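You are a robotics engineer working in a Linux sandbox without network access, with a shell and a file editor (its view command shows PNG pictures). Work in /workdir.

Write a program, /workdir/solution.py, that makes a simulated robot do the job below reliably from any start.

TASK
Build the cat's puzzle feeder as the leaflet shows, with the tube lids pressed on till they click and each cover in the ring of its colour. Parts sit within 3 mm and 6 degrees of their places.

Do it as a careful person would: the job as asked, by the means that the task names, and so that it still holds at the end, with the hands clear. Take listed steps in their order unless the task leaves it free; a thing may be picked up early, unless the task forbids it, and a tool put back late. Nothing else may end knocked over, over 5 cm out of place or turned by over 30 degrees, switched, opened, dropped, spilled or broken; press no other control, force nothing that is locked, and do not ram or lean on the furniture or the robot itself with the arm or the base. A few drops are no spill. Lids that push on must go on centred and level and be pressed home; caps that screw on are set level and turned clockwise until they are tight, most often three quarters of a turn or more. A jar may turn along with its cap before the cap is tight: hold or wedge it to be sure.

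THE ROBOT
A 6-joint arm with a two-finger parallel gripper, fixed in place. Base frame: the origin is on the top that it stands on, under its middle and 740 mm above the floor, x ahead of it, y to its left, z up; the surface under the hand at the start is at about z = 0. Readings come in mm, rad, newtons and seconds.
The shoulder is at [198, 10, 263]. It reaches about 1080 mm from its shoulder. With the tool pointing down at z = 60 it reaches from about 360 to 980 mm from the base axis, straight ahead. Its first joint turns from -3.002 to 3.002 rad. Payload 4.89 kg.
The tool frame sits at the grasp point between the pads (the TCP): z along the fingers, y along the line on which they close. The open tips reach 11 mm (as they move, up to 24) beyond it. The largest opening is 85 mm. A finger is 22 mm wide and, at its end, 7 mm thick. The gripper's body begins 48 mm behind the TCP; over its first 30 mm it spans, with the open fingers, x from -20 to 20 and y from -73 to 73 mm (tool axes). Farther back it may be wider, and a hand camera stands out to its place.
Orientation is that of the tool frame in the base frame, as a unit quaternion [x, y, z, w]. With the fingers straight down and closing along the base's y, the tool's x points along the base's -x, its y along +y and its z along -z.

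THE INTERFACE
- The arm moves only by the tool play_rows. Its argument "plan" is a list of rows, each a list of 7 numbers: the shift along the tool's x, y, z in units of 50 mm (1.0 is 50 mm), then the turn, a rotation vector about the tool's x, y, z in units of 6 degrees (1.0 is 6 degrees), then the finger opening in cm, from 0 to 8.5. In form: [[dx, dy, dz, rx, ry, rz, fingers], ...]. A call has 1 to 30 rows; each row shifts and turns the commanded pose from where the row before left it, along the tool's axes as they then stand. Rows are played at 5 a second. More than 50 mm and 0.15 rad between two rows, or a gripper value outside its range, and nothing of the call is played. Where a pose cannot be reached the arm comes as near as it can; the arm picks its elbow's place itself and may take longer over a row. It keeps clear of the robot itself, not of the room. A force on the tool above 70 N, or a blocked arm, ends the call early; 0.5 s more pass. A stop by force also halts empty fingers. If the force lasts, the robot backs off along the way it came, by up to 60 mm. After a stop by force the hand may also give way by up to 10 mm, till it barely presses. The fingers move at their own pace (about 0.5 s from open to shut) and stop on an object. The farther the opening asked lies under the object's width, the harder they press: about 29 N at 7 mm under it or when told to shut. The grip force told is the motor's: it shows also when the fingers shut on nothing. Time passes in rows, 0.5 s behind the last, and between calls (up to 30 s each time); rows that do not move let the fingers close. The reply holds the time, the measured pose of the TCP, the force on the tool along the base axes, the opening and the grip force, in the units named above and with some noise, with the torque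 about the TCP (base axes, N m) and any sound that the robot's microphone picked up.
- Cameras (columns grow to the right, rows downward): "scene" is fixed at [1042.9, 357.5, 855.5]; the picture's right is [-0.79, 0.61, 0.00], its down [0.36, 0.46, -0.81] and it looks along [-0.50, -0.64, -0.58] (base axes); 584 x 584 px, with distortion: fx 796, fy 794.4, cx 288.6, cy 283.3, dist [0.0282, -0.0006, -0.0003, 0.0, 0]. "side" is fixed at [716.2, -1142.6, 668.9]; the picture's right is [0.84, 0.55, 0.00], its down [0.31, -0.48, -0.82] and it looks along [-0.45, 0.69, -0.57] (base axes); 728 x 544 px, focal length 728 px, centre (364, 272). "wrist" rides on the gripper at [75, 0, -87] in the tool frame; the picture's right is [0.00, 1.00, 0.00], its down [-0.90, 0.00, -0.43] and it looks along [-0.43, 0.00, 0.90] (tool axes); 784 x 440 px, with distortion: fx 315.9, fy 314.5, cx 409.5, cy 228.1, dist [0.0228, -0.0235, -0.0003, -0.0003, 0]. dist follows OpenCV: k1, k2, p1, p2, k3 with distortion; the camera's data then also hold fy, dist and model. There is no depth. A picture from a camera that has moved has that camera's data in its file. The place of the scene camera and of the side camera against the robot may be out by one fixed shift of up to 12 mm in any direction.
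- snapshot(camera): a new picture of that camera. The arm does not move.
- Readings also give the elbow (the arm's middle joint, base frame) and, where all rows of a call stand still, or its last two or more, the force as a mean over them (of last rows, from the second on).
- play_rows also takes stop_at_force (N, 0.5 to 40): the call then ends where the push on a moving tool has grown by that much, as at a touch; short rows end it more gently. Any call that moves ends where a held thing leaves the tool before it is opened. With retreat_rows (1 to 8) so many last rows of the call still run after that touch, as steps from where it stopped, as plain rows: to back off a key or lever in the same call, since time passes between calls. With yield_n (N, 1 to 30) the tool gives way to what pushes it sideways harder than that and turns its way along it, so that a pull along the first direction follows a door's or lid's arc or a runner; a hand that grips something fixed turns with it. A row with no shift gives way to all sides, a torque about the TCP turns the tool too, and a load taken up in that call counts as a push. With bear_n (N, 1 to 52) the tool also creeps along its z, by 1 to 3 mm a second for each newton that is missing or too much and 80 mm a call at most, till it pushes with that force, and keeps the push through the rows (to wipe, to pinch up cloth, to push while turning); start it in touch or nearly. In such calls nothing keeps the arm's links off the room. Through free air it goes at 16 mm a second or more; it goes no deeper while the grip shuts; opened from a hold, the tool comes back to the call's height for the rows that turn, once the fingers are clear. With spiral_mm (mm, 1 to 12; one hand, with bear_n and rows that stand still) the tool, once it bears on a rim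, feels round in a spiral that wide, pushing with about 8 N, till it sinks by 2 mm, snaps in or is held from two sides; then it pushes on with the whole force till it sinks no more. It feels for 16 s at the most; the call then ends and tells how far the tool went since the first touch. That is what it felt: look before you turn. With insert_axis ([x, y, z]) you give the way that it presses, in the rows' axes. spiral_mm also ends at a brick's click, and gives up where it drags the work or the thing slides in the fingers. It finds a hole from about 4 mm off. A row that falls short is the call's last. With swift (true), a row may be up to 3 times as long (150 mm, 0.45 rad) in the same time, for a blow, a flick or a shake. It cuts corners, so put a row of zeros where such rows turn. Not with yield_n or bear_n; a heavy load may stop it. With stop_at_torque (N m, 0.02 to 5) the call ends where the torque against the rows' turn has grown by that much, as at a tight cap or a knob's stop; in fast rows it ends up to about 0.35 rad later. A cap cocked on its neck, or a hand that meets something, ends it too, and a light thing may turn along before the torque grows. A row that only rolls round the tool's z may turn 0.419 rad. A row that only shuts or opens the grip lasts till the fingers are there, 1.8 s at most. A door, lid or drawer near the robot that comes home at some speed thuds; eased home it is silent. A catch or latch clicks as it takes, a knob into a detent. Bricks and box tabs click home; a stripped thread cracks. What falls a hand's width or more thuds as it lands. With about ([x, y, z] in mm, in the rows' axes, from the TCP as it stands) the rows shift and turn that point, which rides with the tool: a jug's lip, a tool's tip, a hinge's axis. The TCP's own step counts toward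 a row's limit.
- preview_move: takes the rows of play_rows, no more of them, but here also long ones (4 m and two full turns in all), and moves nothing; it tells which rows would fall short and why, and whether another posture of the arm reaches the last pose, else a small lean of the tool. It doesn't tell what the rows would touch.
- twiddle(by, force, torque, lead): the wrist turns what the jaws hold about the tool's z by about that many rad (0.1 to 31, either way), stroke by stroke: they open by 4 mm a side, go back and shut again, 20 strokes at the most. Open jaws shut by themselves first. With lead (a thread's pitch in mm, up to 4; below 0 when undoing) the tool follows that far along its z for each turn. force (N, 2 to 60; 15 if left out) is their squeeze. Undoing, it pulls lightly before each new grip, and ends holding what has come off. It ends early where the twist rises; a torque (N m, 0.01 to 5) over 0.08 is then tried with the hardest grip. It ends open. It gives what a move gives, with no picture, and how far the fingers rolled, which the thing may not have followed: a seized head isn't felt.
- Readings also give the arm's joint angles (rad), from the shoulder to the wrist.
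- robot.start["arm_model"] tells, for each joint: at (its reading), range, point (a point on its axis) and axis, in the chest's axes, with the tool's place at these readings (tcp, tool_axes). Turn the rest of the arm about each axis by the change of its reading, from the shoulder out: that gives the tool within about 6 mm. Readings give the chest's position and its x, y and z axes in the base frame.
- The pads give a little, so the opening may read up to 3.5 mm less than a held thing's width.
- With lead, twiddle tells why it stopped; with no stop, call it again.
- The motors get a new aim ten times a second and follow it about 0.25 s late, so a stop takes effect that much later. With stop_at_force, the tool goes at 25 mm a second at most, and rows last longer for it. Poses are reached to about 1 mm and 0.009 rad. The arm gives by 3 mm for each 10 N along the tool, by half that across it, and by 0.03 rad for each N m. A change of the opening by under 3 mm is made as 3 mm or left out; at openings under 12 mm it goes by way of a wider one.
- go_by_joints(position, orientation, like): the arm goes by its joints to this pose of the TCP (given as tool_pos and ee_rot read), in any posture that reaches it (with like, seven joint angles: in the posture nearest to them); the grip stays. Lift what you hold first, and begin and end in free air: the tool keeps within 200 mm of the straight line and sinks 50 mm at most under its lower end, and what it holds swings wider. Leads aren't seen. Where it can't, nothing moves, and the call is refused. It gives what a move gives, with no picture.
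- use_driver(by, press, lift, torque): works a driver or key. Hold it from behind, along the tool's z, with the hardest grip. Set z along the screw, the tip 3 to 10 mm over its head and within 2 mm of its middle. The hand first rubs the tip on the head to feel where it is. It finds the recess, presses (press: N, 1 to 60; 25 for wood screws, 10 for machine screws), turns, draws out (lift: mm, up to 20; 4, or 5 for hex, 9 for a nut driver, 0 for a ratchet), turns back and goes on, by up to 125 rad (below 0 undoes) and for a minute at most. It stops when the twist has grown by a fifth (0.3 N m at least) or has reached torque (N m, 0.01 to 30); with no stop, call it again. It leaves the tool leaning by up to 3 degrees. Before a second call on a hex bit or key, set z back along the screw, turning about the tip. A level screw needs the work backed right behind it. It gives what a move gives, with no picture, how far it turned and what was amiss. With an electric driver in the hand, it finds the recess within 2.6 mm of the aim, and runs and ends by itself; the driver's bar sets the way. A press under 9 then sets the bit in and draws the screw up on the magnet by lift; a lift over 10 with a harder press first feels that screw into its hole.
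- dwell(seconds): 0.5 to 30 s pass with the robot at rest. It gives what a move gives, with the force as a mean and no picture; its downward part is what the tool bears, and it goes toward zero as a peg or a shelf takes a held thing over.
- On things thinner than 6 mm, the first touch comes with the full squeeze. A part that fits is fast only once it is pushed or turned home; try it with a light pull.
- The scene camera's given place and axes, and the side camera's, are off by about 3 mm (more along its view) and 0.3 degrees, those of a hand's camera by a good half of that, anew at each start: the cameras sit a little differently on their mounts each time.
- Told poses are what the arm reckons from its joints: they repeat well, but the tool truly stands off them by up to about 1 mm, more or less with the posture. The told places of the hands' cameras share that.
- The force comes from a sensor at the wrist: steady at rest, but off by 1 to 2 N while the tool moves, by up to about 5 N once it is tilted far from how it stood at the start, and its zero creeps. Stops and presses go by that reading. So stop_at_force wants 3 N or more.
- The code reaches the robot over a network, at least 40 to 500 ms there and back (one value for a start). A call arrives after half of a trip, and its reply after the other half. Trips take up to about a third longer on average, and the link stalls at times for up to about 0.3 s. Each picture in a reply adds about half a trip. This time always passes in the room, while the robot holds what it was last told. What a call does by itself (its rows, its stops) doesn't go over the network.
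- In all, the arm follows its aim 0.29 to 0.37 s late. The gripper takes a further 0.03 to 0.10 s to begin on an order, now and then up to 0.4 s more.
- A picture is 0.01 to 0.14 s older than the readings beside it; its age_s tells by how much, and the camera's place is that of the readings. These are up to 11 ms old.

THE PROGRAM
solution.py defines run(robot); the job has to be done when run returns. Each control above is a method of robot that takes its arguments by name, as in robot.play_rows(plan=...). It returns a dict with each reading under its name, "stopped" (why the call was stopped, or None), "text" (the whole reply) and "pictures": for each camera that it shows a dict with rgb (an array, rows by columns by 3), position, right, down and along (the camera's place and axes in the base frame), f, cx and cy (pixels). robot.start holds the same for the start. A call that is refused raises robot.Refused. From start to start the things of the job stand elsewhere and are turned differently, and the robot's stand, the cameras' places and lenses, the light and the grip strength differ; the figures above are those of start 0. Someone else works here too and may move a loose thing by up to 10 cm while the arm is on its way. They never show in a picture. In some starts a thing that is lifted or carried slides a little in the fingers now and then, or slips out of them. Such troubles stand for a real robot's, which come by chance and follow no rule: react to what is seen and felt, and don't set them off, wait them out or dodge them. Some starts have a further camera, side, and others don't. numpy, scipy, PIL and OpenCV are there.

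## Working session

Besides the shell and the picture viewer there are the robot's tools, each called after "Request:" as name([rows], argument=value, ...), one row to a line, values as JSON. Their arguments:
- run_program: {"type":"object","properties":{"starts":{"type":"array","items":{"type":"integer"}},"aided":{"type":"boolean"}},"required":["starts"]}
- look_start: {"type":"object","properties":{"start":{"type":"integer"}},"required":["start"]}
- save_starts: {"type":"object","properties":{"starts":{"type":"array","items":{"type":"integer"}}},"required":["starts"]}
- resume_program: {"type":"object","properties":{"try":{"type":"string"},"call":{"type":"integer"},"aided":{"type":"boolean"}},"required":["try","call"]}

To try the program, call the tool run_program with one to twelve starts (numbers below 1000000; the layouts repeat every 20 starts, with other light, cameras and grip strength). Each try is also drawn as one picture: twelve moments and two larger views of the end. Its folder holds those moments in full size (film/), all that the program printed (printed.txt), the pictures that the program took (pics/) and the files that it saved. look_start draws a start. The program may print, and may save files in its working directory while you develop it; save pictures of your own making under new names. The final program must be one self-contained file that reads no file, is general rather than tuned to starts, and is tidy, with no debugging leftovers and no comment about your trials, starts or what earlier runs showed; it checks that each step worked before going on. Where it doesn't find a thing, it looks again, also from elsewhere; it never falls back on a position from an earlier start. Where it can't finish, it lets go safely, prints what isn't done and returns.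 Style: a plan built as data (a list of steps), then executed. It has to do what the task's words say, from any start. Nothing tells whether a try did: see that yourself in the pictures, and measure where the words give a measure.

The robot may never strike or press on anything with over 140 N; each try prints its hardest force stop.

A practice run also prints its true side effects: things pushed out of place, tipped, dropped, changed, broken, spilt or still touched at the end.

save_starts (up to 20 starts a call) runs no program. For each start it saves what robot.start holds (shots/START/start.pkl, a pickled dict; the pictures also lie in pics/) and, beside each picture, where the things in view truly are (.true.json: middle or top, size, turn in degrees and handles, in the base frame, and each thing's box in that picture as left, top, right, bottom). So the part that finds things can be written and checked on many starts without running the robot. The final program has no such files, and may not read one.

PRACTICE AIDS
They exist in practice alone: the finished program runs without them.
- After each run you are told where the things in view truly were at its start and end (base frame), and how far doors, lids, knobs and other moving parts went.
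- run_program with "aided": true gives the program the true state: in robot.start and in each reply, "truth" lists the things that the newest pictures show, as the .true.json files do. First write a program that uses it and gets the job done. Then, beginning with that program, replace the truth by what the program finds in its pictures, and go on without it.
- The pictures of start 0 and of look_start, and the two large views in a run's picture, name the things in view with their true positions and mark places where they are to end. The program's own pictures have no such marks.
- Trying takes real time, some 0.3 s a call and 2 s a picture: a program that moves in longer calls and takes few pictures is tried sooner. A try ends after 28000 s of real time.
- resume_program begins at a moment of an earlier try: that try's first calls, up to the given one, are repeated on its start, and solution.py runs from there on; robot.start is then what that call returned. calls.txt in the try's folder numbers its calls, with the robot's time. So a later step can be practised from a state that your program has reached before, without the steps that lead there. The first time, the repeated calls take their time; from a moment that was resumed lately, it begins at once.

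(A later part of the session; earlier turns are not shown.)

```bash
cd /workdir; cat src/10_head.py src/20_shapes.py
```

```text
"""Builds the cat's puzzle feeder: forks into the base, tubes onto the forks, lids, covers.

Parts are found by matching edge models to the hand camera's pictures. Grips and ways are
chosen with a model of the arm and the table. Lengths are in mm, in the robot's base frame.
"""
from dataclasses import dataclass, field, replace
from functools import cache, cached_property
from itertools import permutations

import cv2
import numpy as np
from scipy.spatial.transform import Rotation

X, Y, Z = np.eye(3)


# ---------------------------------------------------------------- poses (4 x 4 matrices)

def pose(position=(0, 0, 0), rotation=np.eye(3)):
    matrix = np.eye(4)
    matrix[:3, :3], matrix[:3, 3] = rotation, position
    return matrix


def shift(x=0.0, y=0.0, z=0.0):
    return pose((x, y, z))


def turn(axis, degrees):
    return pose(rotation=Rotation.from_rotvec(np.radians(degrees) * axis).as_matrix())


def inverse(matrix):
    return np.linalg.inv(matrix)


def transform(matrix, points):
    """Points (..., n, 3) moved by poses (..., 4, 4)."""
    return points @ np.swapaxes(matrix[..., :3, :3], -1, -2) + matrix[..., None, :3, 3]


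def twist(step):
    """The pose of a shift and a rotation vector, given as six numbers."""
    return pose(step[:3], Rotation.from_rotvec(step[3:]).as_matrix())


def difference(start, end):
    """Shift and rotation vector from one pose to another, in the axes of the first."""
    step = inverse(start) @ end
    return np.r_[step[:3, 3], Rotation.from_matrix(step[:3, :3]).as_rotvec()]


def between(start, end, share):
    return start @ twist(share * difference(start, end))


def heading(matrix):
    return np.degrees(np.arctan2(matrix[1, 0], matrix[0, 0]))


def tilt(matrix):
    return np.degrees(np.arccos(np.clip(matrix[2, 2], -1, 1)))


def distance(a, b):
    return np.linalg.norm(a[:3, 3] - b[:3, 3])


def unit(vectors):
    return vectors / np.maximum(np.linalg.norm(vectors, axis=-1, keepdims=True), 1e-9)


def hand(yaw, lean=0.0):
    """Fingers down, the camera looking toward yaw; lean swings the fingers toward the camera."""
    return turn(Z, yaw) @ turn(Y, 180 + lean)


@dataclass
class Solid:
    """A box whose upright edges may be rounded, up to a cylinder."""
    pose: np.ndarray
    half: tuple
    rounding: float = 0.0

    def moved(self, by):
        return Solid(by @ self.pose, self.half, self.rounding)

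    def distance(self, points):
        q = np.abs((points - self.pose[:3, 3]) @ self.pose[:3, :3]) - self.half
        x, y, z = q[..., 0] + self.rounding, q[..., 1] + self.rounding, q[..., 2]
        flat = np.hypot(np.maximum(x, 0), np.maximum(y, 0)) + np.minimum(np.maximum(x, y), 0)
        flat -= self.rounding
        return np.hypot(np.maximum(flat, 0), np.maximum(z, 0)) + np.minimum(np.maximum(flat, z), 0)

    def hides(self, points, eye):
        """Which points it hides from an eye."""
        toward, gone = unit(eye - points), np.full(len(points), 1.5)
        for _ in range(10):
            gap = self.distance(points + gone[:, None] * toward)
            gone = np.minimum(gone + np.maximum(gap, 0), np.linalg.norm(eye - points, axis=1))
        return gap < 0.7

    def hull(self):
        """Points whose convex hull is the solid."""
        angles = np.radians(np.arange(11.25, 360, 22.5))
        out = np.c_[np.cos(angles), np.sin(angles)]
        rim = np.sign(out) * (np.array(self.half[:2]) - self.rounding) + self.rounding * out
        ends = [np.c_[rim, np.full(len(rim), side * self.half[2])] for side in (-1, 1)]
        return transform(self.pose, np.vstack(ends))


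def box(x, y, z, rounding=0.0):
    """A solid from its ranges along the three axes."""
    limits = np.array([x, y, z], float)
    return Solid(pose(limits.mean(1)), tuple(np.ptp(limits, axis=1) / 2), rounding)


def cylinder(radius, low, high):
    return box((-radius, radius), (-radius, radius), (low, high), radius)


# ---------------------------------------------------------------- what the things look like

ALWAYS = np.zeros(3)


def straight(start, end, first=ALWAYS, second=None, step=3.0):
    """Samples of an edge, as rows of point, stretch of the edge and three face normals.

    A sample is seen where its first or second face is turned to the eye, and its third too.
    """
    start, end = np.array(start, float), np.array(end, float)
    count = max(round(np.linalg.norm(end - start) / step), 2)
    points = start + np.outer((np.arange(count) + 1) / (count + 1), end - start)
    faces = first, first if second is None else second, ALWAYS
    return np.array([[point, (end - start) / count, *faces] for point in points])


def circle(radius, z, first=None, second=None, third=None, count=48):
    """Samples of a level circle. Faces are given in degrees: 0 is outward, 90 is up."""
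    angles = np.linspace(0, 2 * np.pi, count, endpoint=False)
    out = np.c_[np.cos(angles), np.sin(angles), 0 * angles]
    faces = [0 * out if face is None else np.cos(np.radians(face)) * out + np.sin(np.radians(face)) * Z
             for face in (first, first if second is None else second, third)]
    return np.stack([radius * out + z * Z, np.cross(Z, out) * 2 * np.pi * radius / count, *faces], 1)


def rim(radius, z, upper, lower, count=48):
    """A circle between two faces that is an edge only as part of the outline."""
    return np.vstack([circle(radius, z, upper, third=lower + 180, count=count),
                      circle(radius, z, lower, third=upper + 180, count=count)])


def rectangle(x, y, z, corner=0.0, step=3.0):
    """The sides of a level rectangle that faces up, without its rounded corners."""
    return np.vstack([straight((x[0] + corner, side, z), (x[1] - corner, side, z), Z, step=step) for side in y]
                     + [straight((side, y[0] + corner, z), (side, y[1] - corner, z), Z, step=step) for side in x])


def moved(edges, by):
    edges = edges @ by[:3, :3].T
    edges[:, 0] += by[:3, 3]
    return edges


@dataclass(eq=False)
class Shape:
    """A kind of thing. Its frame has the origin under its middle and z upward."""
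    name: str
    solids: list                    # what the hand must keep clear of
    edges: np.ndarray               # see straight()
    barrels: list = field(default_factory=list)     # (axis samples, radius): outlines of round parts
    colour: str = "edges"
    spots: list = field(default_factory=list)       # points that show the colour
    round: bool = False             # its body is round about z
    period: float = 180.0           # the turn about z after which it looks the same; 0 for any
    rests: list = field(default_factory=list)       # ways of lying, other than upright
    pinches: list = field(default_factory=list)     # (width, yaws, height, depths of the finger tips)
    topples: tuple = (0,)           # tilts from which it falls onto its foot
    sure: float = 0.5               # the score from which a find is beyond doubt
    slant: float = 10.0             # the lean of the fingers up to which it is seated without a new grip
    entry: float = 0.0              # how deep it goes into its seat
    recess: float = 0.0             # how deep other things may lie in it

    def outline(self, eyes):
        """Edge points, their directions and which are seen, for eyes (n, 3) in its frame."""
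        eyes = eyes.astype(np.float32)
        points, along, *faces = np.moveaxis(self.edges.astype(np.float32), 1, 0)
        least = 0.04 * np.linalg.norm(eyes, axis=1, keepdims=True)
        facing = [(eyes @ face.T - np.sum(points * face, 1) > least) | ~face.any(1) for face in faces]
        seen = (facing[0] | facing[1]) & facing[2]
        size = (len(eyes), len(points), 3)
        parts = [(np.broadcast_to(points, size), np.broadcast_to(along, size), seen)]
        for line, radius in self.barrels:
            line, stretch = line[:, 0].astype(np.float32), line[0, 1].astype(np.float32)
            axis = unit(stretch)
            across = eyes - line[0] - np.outer((eyes - line[0]) @ axis, axis)
            near = np.minimum(radius / np.linalg.norm(across, axis=1, keepdims=True), 1)
            for side in (-1, 1):
                out = near * unit(across) + side * np.sqrt(1 - near ** 2) * np.cross(axis, unit(across))
                side_line = line + radius * out[:, None]
                parts.append((side_line, np.broadcast_to(stretch, side_line.shape),
                              np.repeat(near < 0.6, len(line), 1)))
        return [np.concatenate(column, 1) for column in zip(*parts)]

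    @cached_property
    def hull(self):
        return np.vstack([solid.hull() for solid in self.solids])

    @cached_property
    def balls(self):
        """Points on its surface, as balls without size."""
        low, high = (np.vstack([solid.hull()[first:first + 16] for solid in self.solids]) for first in (0, 16))
        points = np.linspace(low, high, int(np.ptp(self.hull[:, 2]) / 30) + 2)[:, ::2].reshape(-1, 3)
        return np.c_[points, np.ones(len(points))]

    @cached_property
    def middle(self):
        return (self.hull.min(0) + self.hull.max(0)) / 2

    def thinned(self, count):
        """The same shape with about so many edge samples."""
        every = max(round(len(self.edges) / count), 1)
        return replace(self, edges=self.edges[::every],
                       barrels=[(line[every // 2::every], radius) for line, radius in self.barrels
                                if len(line) > every // 2])


BASE_TOP, SLOT_FLOOR, BOARD_TOP, POCKET_FLOOR = 24.0, 6.0, 12.0, 6.0
SLOTS = [(x, 40.0) for x in (-93.0, -31.0, 31.0, 93.0)]
WELLS = [(x, -42.0) for x in (-78.0, 0.0, 78.0)]
FORK_HEIGHT, TUBE_HEIGHT, PIN_HEIGHT, LID_HEIGHT = 115.0, 78.0, 56.0, 13.0
ALL_ROUND = range(0, 360, 15)
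TUBE_FOOT, LID_FOOT, COVER_FOOT = 54.0, 122.0, 17.0       # heights in the finished feeder


def base_shape():
    edges = [rectangle((-124.7, 124.7), (-79.8, 79.8), BASE_TOP, corner=16, step=8)]
    edges += [rectangle((x - 8.5, x + 8.5), (y - 15.5, y + 15.5), BASE_TOP) for x, y in SLOTS]
    edges += [moved(circle(radius, BASE_TOP, 90, count=36), shift(*well))
              for well in WELLS for radius in (22.55, 29, 33.9)]
    spots = [(x, y, BASE_TOP) for x in (-112, -62, 0, 62, 112) for y in (4, 68)]
    return Shape("base", [box((-125, 125), (-80, 80), (0, BASE_TOP), 12)], np.vstack(edges),
                 colour="wood", spots=spots, period=360, recess=BASE_TOP - COVER_FOOT)


def fork_shape():
    top, notch = FORK_HEIGHT, FORK_HEIGHT - 14
    edges = []
    for sy in (-1, 1):
        edges += [straight((-8, 15 * sy, top), (8, 15 * sy, top), Z, sy * Y, step=2),
                  straight((-8, 15 * sy, 2), (8, 15 * sy, 2), -Z, sy * Y, step=4),
                  straight((-8, 6.5 * sy, top), (8, 6.5 * sy, top), Z, step=4),
                  straight((8 * sy, -15, 2), (8 * sy, 15, 2), -Z, sy * X, step=5),
                  straight((8 * sy, -3.5, notch), (8 * sy, 3.5, notch), sy * X)]
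        for sx in (-1, 1):
            edges += [straight((8 * sx, 15 * sy, 6), (8 * sx, 15 * sy, top), sx * X, sy * Y, step=6),
                      straight((8 * sx, 6.5 * sy, top), (8 * sx, 15 * sy, top), Z, sx * X, step=2),
                      straight((8 * sx, 3.5 * sy, notch), (8 * sx, 3.5 * sy, top - 3), sx * X, step=3.5)]
    return Shape("fork", [box((-8, 8), (-15, 15), (0, top))], np.vstack(edges), colour="wood",
                 spots=[(0, y, z) for y in (-9, 9) for z in (20, 50, 80, 108)],
                 rests=[turn(Y, 90), turn(X, 90)],
                 slant=32, entry=18,
                 pinches=[(width, yaws, height, (12, 5)) for height in (100, 62, 20)
                          for width, yaws in ((16, (90, 270)), (30, (0, 180)))])


def tube_shape():
    edges = [circle(19.2, TUBE_HEIGHT, 90, 0), circle(17.2, TUBE_HEIGHT, 90), rim(18.5, 1.5, 0, -90, 30)]
    barrels = [(straight((0, 0, 4), (0, 0, TUBE_HEIGHT), step=4), 18.8)]
    for side in (-90, 90):
        pin = shift(z=PIN_HEIGHT) @ turn(Y, side)
        edges += [moved(np.vstack([rim(2.9, 29.1, 90, 0, 12), rim(5.7, 21.1, 90, 0, 18),
                                   rim(5.7, 18.4, 0, -90, 18)]), pin)]
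        barrels += [(moved(straight((0, 0, 23), (0, 0, 29.5), step=1.5), pin), 2.9)]
    return Shape("tube", [cylinder(19, 0, TUBE_HEIGHT),
                          box((-29.5, 29.5), (-3, 3), (PIN_HEIGHT - 3, PIN_HEIGHT + 3))],
                 np.vstack(edges), barrels, colour="glass",
                 spots=[(x, y, z) for x, y in ((-8, -8), (8, 8), (8, -8)) for z in (30, 48, 66)],
                 round=True, rests=[turn(X, 90)], sure=0.35, entry=14,
                 pinches=[(38, (0, 180), 66, (10, 5)), (38, ALL_ROUND, 66, (10, 5)),
                          (38, range(0, 360, 30), 36, (10, 5))])


def lid_shape():
    """Its rim is rounded and looks different in each light, so only its outline and its hole count."""
    edges = [circle(20.8, LID_HEIGHT, 90, third=225), rim(21.65, 11.7, 45, 0), circle(21.6, 0, 0, -90),
             circle(19.5, 0, -90)]
    for upper, lower, up in ((LID_HEIGHT, 11, 90), (11, LID_HEIGHT, -90)):
        edges += [circle(7.7, upper, up, third=0, count=30), circle(7.7, lower, 180, third=up, count=30)]
    return Shape("lid", [cylinder(21.7, 0, LID_HEIGHT)], np.vstack(edges),
                 barrels=[(straight((0, 0, 0), (0, 0, LID_HEIGHT)), 21.65)], colour="orange",
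                 spots=list(circle(15, LID_HEIGHT - 1, count=8)[:, 0]), round=True, period=0,
                 rests=[turn(X, angle) for angle in (25, 180, 155, 90)], sure=0.6, topples=(0, 30, 60), entry=10,
                 pinches=[(43.3, ALL_ROUND, 8, (5.5, 4, 2.5)), (43.3, range(0, 360, 30), 4, (4, 2.5))])


def cover_shape(colour):
    edges = [circle(26.8, 6.5, 0, -90), circle(27, 10.8, 70), circle(7.05, 40, 90, count=30),
             circle(22, 0, -90)]
    return Shape(colour + " cover", [cylinder(27, 0, 13), cylinder(20, 13, 16), cylinder(14, 16, 19), cylinder(9, 19, 40)],
                 np.vstack(edges), barrels=[(straight((0, 0, 24), (0, 0, 36)), 8.5)], colour=colour,
                 spots=list(circle(18, 14, count=8)[:, 0]) + [(0, 0, 35)], round=True, period=0,
                 rests=[turn(X, 122)], topples=(0, 20, 35), slant=32, entry=7,
                 pinches=[(17.7, ALL_ROUND, 32, (9, 5)), (17.7, ALL_ROUND, 35, (5,))])


def board_shape():
    return Shape("board", [box((-130, 130), (-90, 90), (0, BOARD_TOP), 8)],
                 rectangle((-130, 130), (-90, 90), BOARD_TOP, corner=12, step=8), colour="slate",
                 spots=[(x, y, BOARD_TOP) for x in (-115, -45, 45, 115) for y in (-72, 0, 76)],
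                 recess=BOARD_TOP - POCKET_FLOOR)


def leaflet_shape():
    panel = shift(y=-96) @ turn(X, 60.5)
    return Shape("leaflet", [box((-210, 210), (3, 304), (-5, 1)).moved(panel),
                             box((-150, 150), (-60, 96), (0, 60)), box((-110, 110), (0, 96), (0, 170))],
                 moved(rectangle((-210, 210), (0, 304), 0, step=10), panel), period=360, sure=0.4,
                 spots=[(panel @ shift(x, y))[:3, 3] for x in (-160, -50, 50, 160) for y in (50, 150, 250)])


BASE, FORK, TUBE, LID = base_shape(), fork_shape(), tube_shape(), lid_shape()
BOARD, LEAFLET = board_shape(), leaflet_shape()
COVERS = {colour: cover_shape(colour) for colour in ("green", "red", "blue")}


@dataclass(eq=False)
class Thing:
    shape: Shape
    pose: np.ndarray
    score: float = 0.0
    placed: bool = False
    checked: bool = False           # seen from close by
    tries: int = 0                  # how often the hand has gone for it

    @property
    def middle(self):
        return transform(self.pose, self.shape.middle[None])[0]

    @property
    def solids(self):
        return [solid.moved(self.pose) for solid in self.shape.solids]


def solids_of(things, *without):
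    return [solid for thing in things if thing not in without for solid in thing.solids]
```

```bash
cd /workdir; cat src/30_view.py src/40_fit.py src/45_find.py
```

```text
# ---------------------------------------------------------------- pictures

# hue and its span in degrees, least and most saturation, with the table taken as grey
COLOURS = {"orange": (22, 18, 0.38, 2), "wood": (40, 28, 0.2, 2), "red": (0, 14, 0.35, 2),
           "green": (125, 28, 0.2, 2), "blue": (218, 16, 0.4, 2), "teal": (180, 16, 0.27, 2),
           "slate": (212, 22, 0.15, 0.5), "glass": (195, 45, 0.04, 0.5)}

CAMERA_PLACE = (75.0, 0.0, -87.0)       # in the tool frame


def finger_hulls(opening):
    """Point sets in the tool frame whose hulls cover the gripper as its camera sees it."""
    tip, gap = finger_reach(opening), opening / 2
    profiles = [(11.5, [(gap - 0.3, tip), (gap + 7.5, tip), (gap - 0.3, tip - 38), (gap + 7.5, tip - 38)]),
                (8, [(gap + 6, tip - 6), (gap + 15, tip - 12), (gap + 17, tip - 40), (gap + 6, tip - 40)]),
                (20, [(gap, tip - 41), (gap + 14, tip - 41), (22, -90), (5, -90)]),
                (12, [(gap, tip - 38), (gap + 32, tip - 44), (70 + 0.1 * opening, -80), (20, -90)]),
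                (30, [(0, -64), (40, -64), (0, -90), (40, -90)])]
    return [np.array([(x, side * y, z) for x in (-half, half) for y, z in profile])
            for half, profile in profiles for side in (-1, 1)]


def sample(image, pixels):
    """Values of an image at pixel places (..., 2), interpolated."""
    flat = np.asarray(pixels, np.float32).reshape(-1, 2)
    rows = np.pad(flat, ((0, 1024 - len(flat) % 1024), (0, 0))).reshape(-1, 1024, 2)
    values = cv2.remap(image, rows, None, cv2.INTER_LINEAR)
    return values.reshape(-1, *image.shape[2:])[:len(flat)].reshape(*pixels.shape[:-1], *image.shape[2:])


def camera_pose(picture):
    axes = np.c_[picture["right"], picture["down"], picture["along"]]
    return pose(picture["position"], Rotation.from_matrix(axes).as_matrix())


@dataclass
class Mount:
    """Where the hand camera is told to sit on the tool, and how it truly sits against that."""
    told: np.ndarray
    error: np.ndarray = field(default_factory=pose)
    balance: np.ndarray = field(default_factory=lambda: np.ones(3, np.float32))


class View:
    """A picture of the hand camera, freed of its lens's distortion."""

    def __init__(self, picture, mount, opening, load=()):
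        self.mount, self.told = mount, camera_pose(picture)
        self.lens = np.array([[picture["f"], 0, picture["cx"]],
                              [0, picture.get("fy", picture["f"]), picture["cy"]], [0, 0, 1]])
        raw = np.asarray(picture["rgb"])[..., :3].astype(np.float32)
        source, _ = cv2.initUndistortRectifyMap(self.lens, np.array(picture.get("dist", np.zeros(5))),
                                                None, self.lens, raw.shape[1::-1], cv2.CV_32FC2)
        self.rgb = cv2.GaussianBlur(cv2.remap(raw, source, None, cv2.INTER_CUBIC), (0, 0), 0.7)
        self.clear = np.all((source > 4) & (source < np.array(raw.shape[1::-1]) - 5), -1).astype(np.float32)
        for hull in [*finger_hulls(opening), *load]:
            outline = cv2.convexHull(np.round(self.project(transform(self.tool, hull))).astype(np.int32))
            cv2.fillConvexPoly(self.clear, outline, 0)
        self.fields = {}

    @property
    def camera(self):
        return self.told @ self.mount.error

    @property
    def tool(self):
        return self.told @ inverse(self.mount.told)

    def project(self, points):
        """Pixel places of points; those beside or behind the camera land far outside."""
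        local = transform(inverse(self.camera), points) @ self.lens.T
        return np.clip(local[..., :2] / np.maximum(local[..., 2:], 1.0), -9000, 9000)

    def shows(self, points):
        return sample(self.clear, self.project(points)) > 0.99

    @cached_property
    def gradients(self):
        return [cv2.Sobel(self.rgb, cv2.CV_32F, dx, 1 - dx, scale=1 / 8) for dx in (1, 0)]

    @cached_property
    def grain(self):
        """The gradient that noise alone makes."""
        gx, gy = self.gradients
        return max(float(np.median(np.sqrt(np.sum(gx * gx + gy * gy, -1))[self.clear > 0])), 0.8)

    def forget(self):
        """Keeps only the newest of the derived pictures."""
        self.fields = dict(list(self.fields.items())[-3:])

    def edges(self, blur):
        """The direction of edges as a doubled angle, of length 1 on a plain edge; then the mask."""
        if blur not in self.fields:
            self.forget()
            gx, gy = self.gradients
            xx, yy, xy = np.sum(gx * gx, -1), np.sum(gy * gy, -1), np.sum(gx * gy, -1)
            doubled = np.dstack([yy - xx, -2 * xy]) / (xx + yy + (2.5 * self.grain) ** 2)[..., None]
            self.fields[blur] = np.dstack([cv2.GaussianBlur(doubled, (0, 0), blur), self.clear])
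        return self.fields[blur]

    def colour(self, name):
        """How much each pixel has the named colour, or "glare" or "edges" nearby, from 0 to 1; then the mask."""
        if name not in self.fields:
            self.forget()
            if name == "glare":
                share = (self.rgb.max(-1) - 235) / 12
            elif name in COLOURS:
                hue, saturation, value = cv2.split(cv2.cvtColor(self.rgb * self.mount.balance / 255, cv2.COLOR_RGB2HSV))
                middle, span, least, most = COLOURS[name]
                off = np.abs((hue - middle + 180) % 360 - 180)
                share = 0.5 + np.minimum.reduce([(span - off) / 6, (saturation / least - 1) * 2,
                                                 (most - saturation) / 0.1, (value - 0.1) / 0.05])
            else:
                plain = np.linalg.norm(self.edges(1.0)[..., :2], axis=-1) > 0.3
                share = cv2.dilate(plain.astype(np.float32), np.ones((17, 17)))
            self.fields[name] = np.dstack([np.clip(share, 0, 1), self.clear])
        return self.fields[name]


# ---------------------------------------------------------------- fitting shapes to pictures

def drawn(view, poses, points, along):
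    """Pixel places and stretches in a view of edge samples (n, m, 3) of a shape at n poses."""
    matrix = (view.lens @ (inverse(view.camera) @ poses)[:, :3]).astype(np.float32)
    place = transform(matrix, points)
    ahead = along @ np.swapaxes(matrix[:, :, :3], 1, 2)
    depth = np.maximum(place[..., 2:], 1.0)
    pixels = place[..., :2] / depth
    return pixels, (ahead[..., :2] - pixels * ahead[..., 2:]) / depth


def eyes_of(view, poses):
    return np.einsum("nji,nj->ni", poses[:, :3, :3], view.camera[:3, 3] - poses[:, :3, 3])


def edge_match(shape, poses, view, blur):
    """For each pose and edge sample: how well the view has that edge, and its share of the
    whole outline, which is zero where the view does not show its place."""
    points, along, seen = shape.outline(eyes_of(view, poses))
    pixels, stretches = drawn(view, poses, points, along)
    found = sample(view.edges(blur), pixels)
    dx, dy = stretches[..., 0], stretches[..., 1]
    square = dx * dx + dy * dy + 1e-6
    match = (found[..., 0] * (dx * dx - dy * dy) + found[..., 1] * 2 * dx * dy) / square
    lengths = np.sqrt(square) * seen
    return match, lengths / np.maximum(lengths.sum(1, keepdims=True), 1e-3) * (found[..., 2] > 0.99)


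def unhidden(shape, place, view, others):
    """Which edge samples of a shape no other solid hides."""
    points = transform(place, shape.outline(eyes_of(view, place[None]))[0][0])
    eye, middle = view.camera[:3, 3], points.mean(0)
    size = np.linalg.norm(points - middle, axis=1).max()
    free = np.ones(len(points), bool)
    for solid in others:
        if solid.distance(np.linspace(middle, eye, 24)).min() < size + 10:
            free &= ~solid.hides(points, eye)
    return free


def edge_offsets(view, pixels, normals, reach):
    """How far along each normal the likeliest edge lies, in pixels, and how plain it is."""
    steps = np.arange(-np.ceil(reach) - 1, np.ceil(reach) + 1.1, 0.5)
    places = pixels[:, None] + steps[:, None] * normals[:, None]
    gx, gy = (sample(gradient, places) for gradient in view.gradients)
    nx, ny = normals[:, 0, None, None], normals[:, 1, None, None]
    across, along = np.sum((gx * nx + gy * ny) ** 2, -1), np.sum((gy * nx - gx * ny) ** 2, -1)
    strength = np.sqrt(across)
    plain = np.maximum(across - 3 * along, 0) / (across + (3 * view.grain) ** 2)
    peak = (strength[:, 1:-1] >= strength[:, :-2]) & (strength[:, 1:-1] > strength[:, 2:])
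    peak &= sample(view.clear, places)[:, 1:-1] > 0.99
    best = 1 + np.argmax(peak * plain[:, 1:-1] * np.exp(-(steps[1:-1] / reach) ** 2), 1)
    rows = np.arange(len(pixels))
    before, at, after = (strength[rows, np.clip(best + i, 0, len(steps) - 1)] for i in (-2, 0, 2))
    finer = np.clip(0.5 * (after - before) / np.maximum(2 * at - before - after, 1e-3), -0.5, 0.5)
    return steps[best] + finer, plain[rows, best] * peak[rows, best - 1]


def edge_equations(shape, place, pivot, view, free, reach):
    """Offsets of the edges, their weights, and how they change as the pivot or the camera moves."""
    points, along, seen = shape.outline(eyes_of(view, place[None]))
    pixels, stretches = drawn(view, place[None], points, along)
    used = seen[0] & free & (sample(view.clear, pixels[0]) > 0.99)
    if not used.any():
        return np.zeros(0), np.zeros(0), np.zeros((0, 12))
    points, pixels, stretches = transform(place, points[0, used]), pixels[0, used], stretches[0, used]
    normals = unit(stretches @ np.array([[0, 1], [-1, 0]]))
    offsets, plain = edge_offsets(view, pixels, normals, reach)
    weights = np.minimum(np.linalg.norm(stretches, axis=1) / 3, 1.5) * plain / (1 + (offsets / (0.35 * reach)) ** 2)
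    local = transform(inverse(view.camera), points)
    pull = np.c_[normals, -np.sum(normals * pixels, 1)] @ view.lens / local[:, 2:]
    own = pull @ view.camera[:3, :3].T @ pivot[:3, :3]
    return offsets, weights, np.c_[own, np.cross(transform(inverse(pivot), points), own),
                                   -pull, -np.cross(local, pull)]


def fit(shape, start, views, freedom, others, reaches, pivot=None, mount=None):
    """The pose near start at which a shape's edges lie on those of the views.

    freedom tells how far it may move: mm along the pivot's axes, then degrees about them. The
    pivot is an upright frame at its middle unless given. Edges are sought as many pixels
    away as each of the reaches. With a mount, the camera's seat on the hand is fitted too.
    """
    first = pivot = pose(transform(start, shape.middle[None])[0]) if pivot is None else pivot
    riding = inverse(pivot) @ start
    count = 12 if mount else 6
    stiffness = np.r_[freedom[:3], np.radians(freedom[3:]), 1.5, 1.5, 3.0, [0.004] * 3][:count] ** -2
    free = [unhidden(shape, start, view, others) for view in views]
    for reach in reaches:
        equations = [edge_equations(shape, pivot @ riding, pivot, view, mask, reach)
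                     for view, mask in zip(views, free)]
        offsets, weights, slopes = (np.concatenate(column) for column in zip(*equations))
        weighted = slopes[:, :count].T * weights / (0.8 * reach) ** 2
        gone = np.r_[difference(first, pivot), difference(pose(), mount.error) if mount else []]
        step = np.linalg.solve(weighted @ slopes[:, :count] + np.diag(stiffness),
                               weighted @ offsets - gone * stiffness)
        pivot = pivot @ twist(step[:6])
        if mount:
            mount.error = mount.error @ twist(step[6:])
    return pivot @ riding


def support(shape, place, view, others=(), blur=0.6):
    """The share of a shape's edges that a view bears out, and the share that it could show."""
    match, share = edge_match(shape, place[None], view, blur)
    share = share[0] * unhidden(shape, place, view, others)
    return float(match[0] @ share / max(share.sum(), 1e-3)), float(share.sum())


# ---------------------------------------------------------------- finding things

TABLE = (-60.0, 680.0), (-1120.0, 200.0)        # where things may lie, in x and y
LEVEL, LOOSE = (4, 4, 2, 0.05, 0.05, 8), (6, 6, 6, 10, 10, 10)       # freedoms for fit()


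def grid(region, step):
    return np.stack(np.meshgrid(*(np.arange(*limits, step) for limits in region), [0.0]), -1).reshape(-1, 3)


def balance(views):
    """Gains for red, green and blue that make the table grey."""
    points = grid(((200, 620), (-1000, 100)), 20)
    colours = np.vstack([sample(view.rgb, view.project(points))[view.shows(points)] for view in views])
    colours = colours[(colours.max(1) < 245) & (colours.min(1) > 60)]
    return np.median(colours.mean(1, keepdims=True) / colours, 0)


def footings(cells, known, radius):
    """Pairs of a height and the cells at which a thing of some radius may rest that high."""
    bare = np.ones(len(cells), bool)
    for thing in known:
        for height in {BOARD: (POCKET_FLOOR, BOARD_TOP), BASE: (BASE_TOP,)}.get(thing.shape, ()):
            inside = np.abs(transform(inverse(thing.pose), cells)[:, :2]) - thing.shape.solids[0].half[:2]
            bare &= inside.max(1) > -radius
            yield height, cells[inside.max(1) < 8]
    yield 0.0, cells[bare]


def tint(colour, points, views):
    """The share of the views in which points (n, m, 3) have a colour."""
    total, count = np.zeros(len(points)), np.zeros(len(points))
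    for view in views:
        found = sample(view.colour(colour), view.project(points))
        shown = found[..., 1] > 0.99
        total += np.sum(found[..., 0] * shown, 1)
        count += shown.sum(1)
    return total / np.maximum(count, min(len(views), 2) * points.shape[1])


def likeness(shape, poses, views, blur):
    """How well a shape's edges match the views at each of many poses."""
    total, count = np.zeros(len(poses)), np.zeros(len(poses))
    middles = transform(poses, shape.middle[None])[:, 0]
    for view in views:
        inside = np.flatnonzero(np.all(np.abs(view.project(middles) - view.lens[:2, 2])
                                       < 1.2 * view.lens[:2, 2], 1))
        for batch in np.array_split(inside, len(inside) // 1500 + 1):
            if len(batch):
                match, share = edge_match(shape, poses[batch], view, blur)
                total[batch] += np.sum(match * share, 1)
                count[batch] += share.sum(1)
    return total / (count + 0.5)


def lowest(shape, place):
    return transform(place, shape.hull)[:, 2].min()


def white_pins(tubes, views):
    """How much lighter than their surroundings the views show a tube's pins, for each of many poses."""
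    lines = np.array([(side * x, y, PIN_HEIGHT + z) for y, z in ((0, 0), (-8, 0), (8, 0), (0, -9), (0, 9))
                      for side in (-1, 1) for x in (20.5, 23, 25.5, 28)])
    merit = np.zeros(len(tubes))
    for view in views:
        pixels = view.project(transform(tubes, lines)).reshape(len(tubes), 5, -1, 2)
        on, left, right, under, over = np.moveaxis(sample(view.rgb, pixels).min(-1), 1, 0)
        beside = np.minimum(np.maximum(left, right), np.maximum(under, over))
        lighter = np.clip((on - beside) / (on + 30), -0.05, 0.25)
        merit += np.mean(lighter * np.all(sample(view.clear, pixels) > 0.99, 1), 1) / len(views)
    return merit


def spun(tube, views):
    """A tube's pose, turned about its axis to where the views show its pins."""
    poses = np.array([tube @ turn(Z, angle) for angle in range(-90, 90, 5)])
    return poses[np.argmax(likeness(TUBE, poses, views, 1.0) + white_pins(poses, views))]


def score(shape, place, views, others):
    """How well the views bear out that a shape stands at a pose, from 0 to 1."""
    matches, shares = np.array([support(shape, place, view, others) for view in views]).T
    spots = transform(place[None], np.array(shape.spots))
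    if shape is TUBE:
        coloured = 1.4 - 1.6 * tint("teal", spots, views)[0]
    else:
        coloured = 0.4 + tint(shape.colour, spots, views)[0] + 0.5 * tint("glare", spots, views)[0]
    sunk = max(-2 - lowest(shape, place), 0) if shape.pinches else 0
    return float(matches @ shares / (shares.sum() + 0.15) * np.clip(coloured, 0, 1) - 0.03 * sunk)


def scan(shape, rest, views, known, region, keep):
    """The likeliest poses, well apart, of a shape that rests in one way somewhere in a region."""
    lying = shift(*-transform(rest, shape.middle[None])[0]) @ rest
    body = transform(lying, shape.hull)
    radius = np.linalg.norm(body[:, :2], axis=1).max()
    step = float(np.clip(round(radius / 12), 3, 12))
    level = abs(rest[2, 2]) > 0.999
    yaws = [0] if shape.round and level else np.arange(0, shape.period if level else 360,
                                                       np.degrees(1.5 * step / radius))
    turned = np.array([turn(Z, yaw) @ lying for yaw in yaws], np.float32)
    rough, found, scores = shape.thinned(24), [np.zeros((0, 4, 4))], [[]]
    for height, cells in footings(grid(region, step), known if shape.pinches else [], radius):
        middles = cells + (height - body[:, 2].min()) * Z
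        colour = "edges" if shape is TUBE and height == BASE_TOP else shape.colour
        around = middles[:, None] + 9 * np.array([X, Y, -X, -Y])
        middles = middles[tint(colour, around, views) > 0.3]
        for first in range(0, len(middles), 1000):
            poses = np.repeat(turned[None], len(middles[first:first + 1000]), 0)
            poses[:, :, :3, 3] += middles[first:first + 1000, None]
            poses = poses.reshape(-1, 4, 4)
            poses = poses[tint(colour, transform(poses, np.array(shape.spots)), views) > 0.5]
            found.append(poses)
            scores.append(likeness(rough, poses, views, step / 2))
    poses = np.concatenate(found)[np.argsort(-np.concatenate(scores))[:4000]]
    poses = poses[np.argsort(-likeness(shape.thinned(90), poses, views, step / 2))]
    finer = np.linspace(-1, 1, 7) * step
    nudges = np.array([shift(x, y) @ turn(Z, np.degrees(spin / radius))
                       for x in finer for y in finer for spin in (finer if len(yaws) > 1 else [0])])
    best = []
    while len(poses) and len(best) < keep:
        middles = transform(poses, shape.middle[None])[:, 0]
        rough = pose(poses[0, :3, 3] - middles[0], Rotation.from_matrix(poses[0, :3, :3]).as_matrix())
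        near = nudges @ rough
        near[:, :3, 3] += middles[0]
        best.append(near[np.argmax(likeness(shape.thinned(120), near, views, max(step / 5, 1.0)))])
        poses = poses[np.linalg.norm((middles - middles[0])[:, :2], axis=1) > 2 * step + 8]
    return best


def locate(shape, guess, views, others, freedom=LOOSE, pivot=None):
    """The thing of this shape that lies near a guess, with its score."""
    pivot = pose(Thing(shape, guess).middle) if pivot is None else pivot
    steps = np.linspace(-1.3, 1.3, 9)
    shifts = np.array([pivot @ shift(x * freedom[0], y * freedom[1]) @ inverse(pivot) for x in steps for y in steps])
    likeliest = shifts[np.argmax(likeness(shape.thinned(90), shifts @ guess, views, 2.0))] @ guess
    starts, reaches = [guess, likeliest], (6, 4.5, 3.5, 2.5, 2, 1.5, 1.5)
    if shape is TUBE:
        guess = fit(shape, likeliest, views, freedom, others, reaches[:3], pivot)
        if freedom[5] > 5:
            guess = spun(guess, views)
        offsets = np.minimum(freedom[:3], 1.5) * np.array([0 * X, X, Y, Z, -X, -Y, -Z])
        starts = [guess @ shift(*offset) for offset in offsets]
        reaches = reaches[2:]
    places = [fit(shape, start, views, freedom, others, reaches, pivot) for start in starts]
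    scores = [score(shape, place, views, others) for place in places]
    return Thing(shape, places[int(np.argmax(scores))], max(scores))


def levelled(place):
    return pose(place[:3, 3]) @ turn(Z, heading(place))


def best_of(things):
    return max(things, key=lambda thing: thing.score)


def locate_resting(shape, guess, views, others):
    """Like locate, but it also tries a thing the other way up, and takes it as level unless it plainly is not."""
    found, middle = locate(shape, guess, views, others), shift(*shape.middle)
    if shape is LID or shape.period and tilt(found.pose) > 60:
        over = found.pose @ middle @ turn(X, 180) @ inverse(middle)
        ends = [found, locate(shape, shift(z=max(-lowest(shape, over), 0)) @ over, views, others)]
        pins = white_pins(np.array([end.pose for end in ends]), views) * (shape is TUBE)
        found = ends[np.argmax([end.score for end in ends] + pins)]
    if not 9 < tilt(found.pose) < 171:
        way_up = turn(X, 180 * (tilt(found.pose) > 90))
        rival = locate(shape, levelled(found.pose @ middle) @ way_up @ inverse(middle), views, others, LEVEL)
        return rival if rival.score > found.score - 0.04 else found
    return found


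def locate_held(shape, guess, view, width):
    """A part in the fingers: near a guess, unless it has plainly slid or swung away from there."""
    pinch, freedom = view.tool @ shift(z=finger_reach(width) - 8), (3, 0.3, 3, 0.3, 2, 2)
    near = locate(shape, guess, [view], [], freedom, pinch)
    moves = np.array([shift(x, 0, z) for x in range(-12, 13, 2) for z in range(-8, 25, 2)])
    swings = np.array([turn(Y, angle) for angle in range(-30, 31, 2)])
    guesses = pinch @ (moves[:, None] @ swings).reshape(-1, 4, 4) @ inverse(pinch) @ guess
    ends = transform(inverse(view.tool) @ guesses, np.outer([0, 2], shape.middle))
    guesses = guesses[ends[..., 2].min(1) < finger_reach(width) + 1]
    guesses = guesses[np.argsort(-likeness(shape.thinned(90), guesses, [view], 2.0))[:3]]
    rivals = [locate(shape, guess, [view], [], freedom, pinch) for guess in guesses]
    return best_of([near] + [rival for rival in rivals
                             if rival.score > near.score + 0.06 + 0.004 * tilt(inverse(near.pose) @ rival.pose)])


def overlaps(thing, others):
    """Whether a thing's core lies inside another thing, or under the table."""
    solids = [solid.moved(shift(z=-other.shape.recess)) for other in others for solid in other.solids] + STAND
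    body = thing.solids[0].hull()
    core = np.vstack([body.mean(0) + size * (body - body.mean(0)) for size in (0.15, 0.3, 0.45, 0.6)])
    inside = np.any([core[:, 2] < -2] + [solid.distance(core) < 0 for solid in solids], 0)
    return inside.mean() > 0.25


def is_well(thing, known):
    """Whether a find is but one of the base's wells, which are as wide as a lid."""
    wells = [base.pose @ shift(*well) for base in known if base.shape is BASE for well in WELLS]
    centred = any(np.linalg.norm(thing.middle[:2] - well[:2, 3]) < 8 for well in wells)
    return thing.shape is LID and centred and thing.score < 0.72


def nearest_views(views, point, count):
    """The views that show a point best."""
    return sorted(views, key=lambda view: np.linalg.norm(view.camera[:3, 3] - point)
                  + 1000 * (not view.shows(point[None])[0]))[:count]


def find(shape, count, views, known, region=TABLE):
    """Up to count things of a shape that the views show and that are not yet known."""
    found = []
    for rest in [pose(), *shape.rests]:
        others = solids_of(known) + STAND
        for guess in scan(shape, rest, views, known, region, 2 * count + 2):
            if not overlaps(Thing(shape, guess), known):
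                near = nearest_views(views, Thing(shape, guess).middle, 6)
                found.append(locate_resting(shape, guess, near, others) if shape is LID
                             else locate(shape, guess, near, others, LOOSE if shape.pinches else LEVEL))
        kept = []
        for thing in sorted(found, key=lambda thing: -thing.score):
            if thing.score > 0.6 * shape.sure and not (overlaps(thing, known + kept) or is_well(thing, known)):
                kept.append(thing)
        found = kept[:count]
        if len(found) == count and found[-1].score > shape.sure:
            break
    return found


def find_cloth(views):
    """The heap of cloth, as columns that grow higher toward its middle."""
    cells = grid(TABLE, 30)
    teal = tint("teal", cells[:, None] + 9 * np.array([X, Y, -X, -Y]) + 15 * Z, views) > 0.55
    _, patches = cv2.connectedComponents(teal.astype(np.uint8).reshape(len(set(cells[:, 1])), -1))
    sizes = np.bincount(patches.ravel())[1:]
    if sizes.max(initial=0) < 4:
        return []
    heap = (patches == np.argmax(sizes) + 1).astype(np.uint8)
    heap = cv2.morphologyEx(heap, cv2.MORPH_CLOSE, np.ones((3, 3)))
    inward = cv2.distanceTransform(heap, cv2.DIST_L2, 3).ravel()
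    return [cylinder(20, 0, min(45 * depth, 125)).moved(shift(*cell)) for cell, depth in zip(cells, inward) if depth]
```

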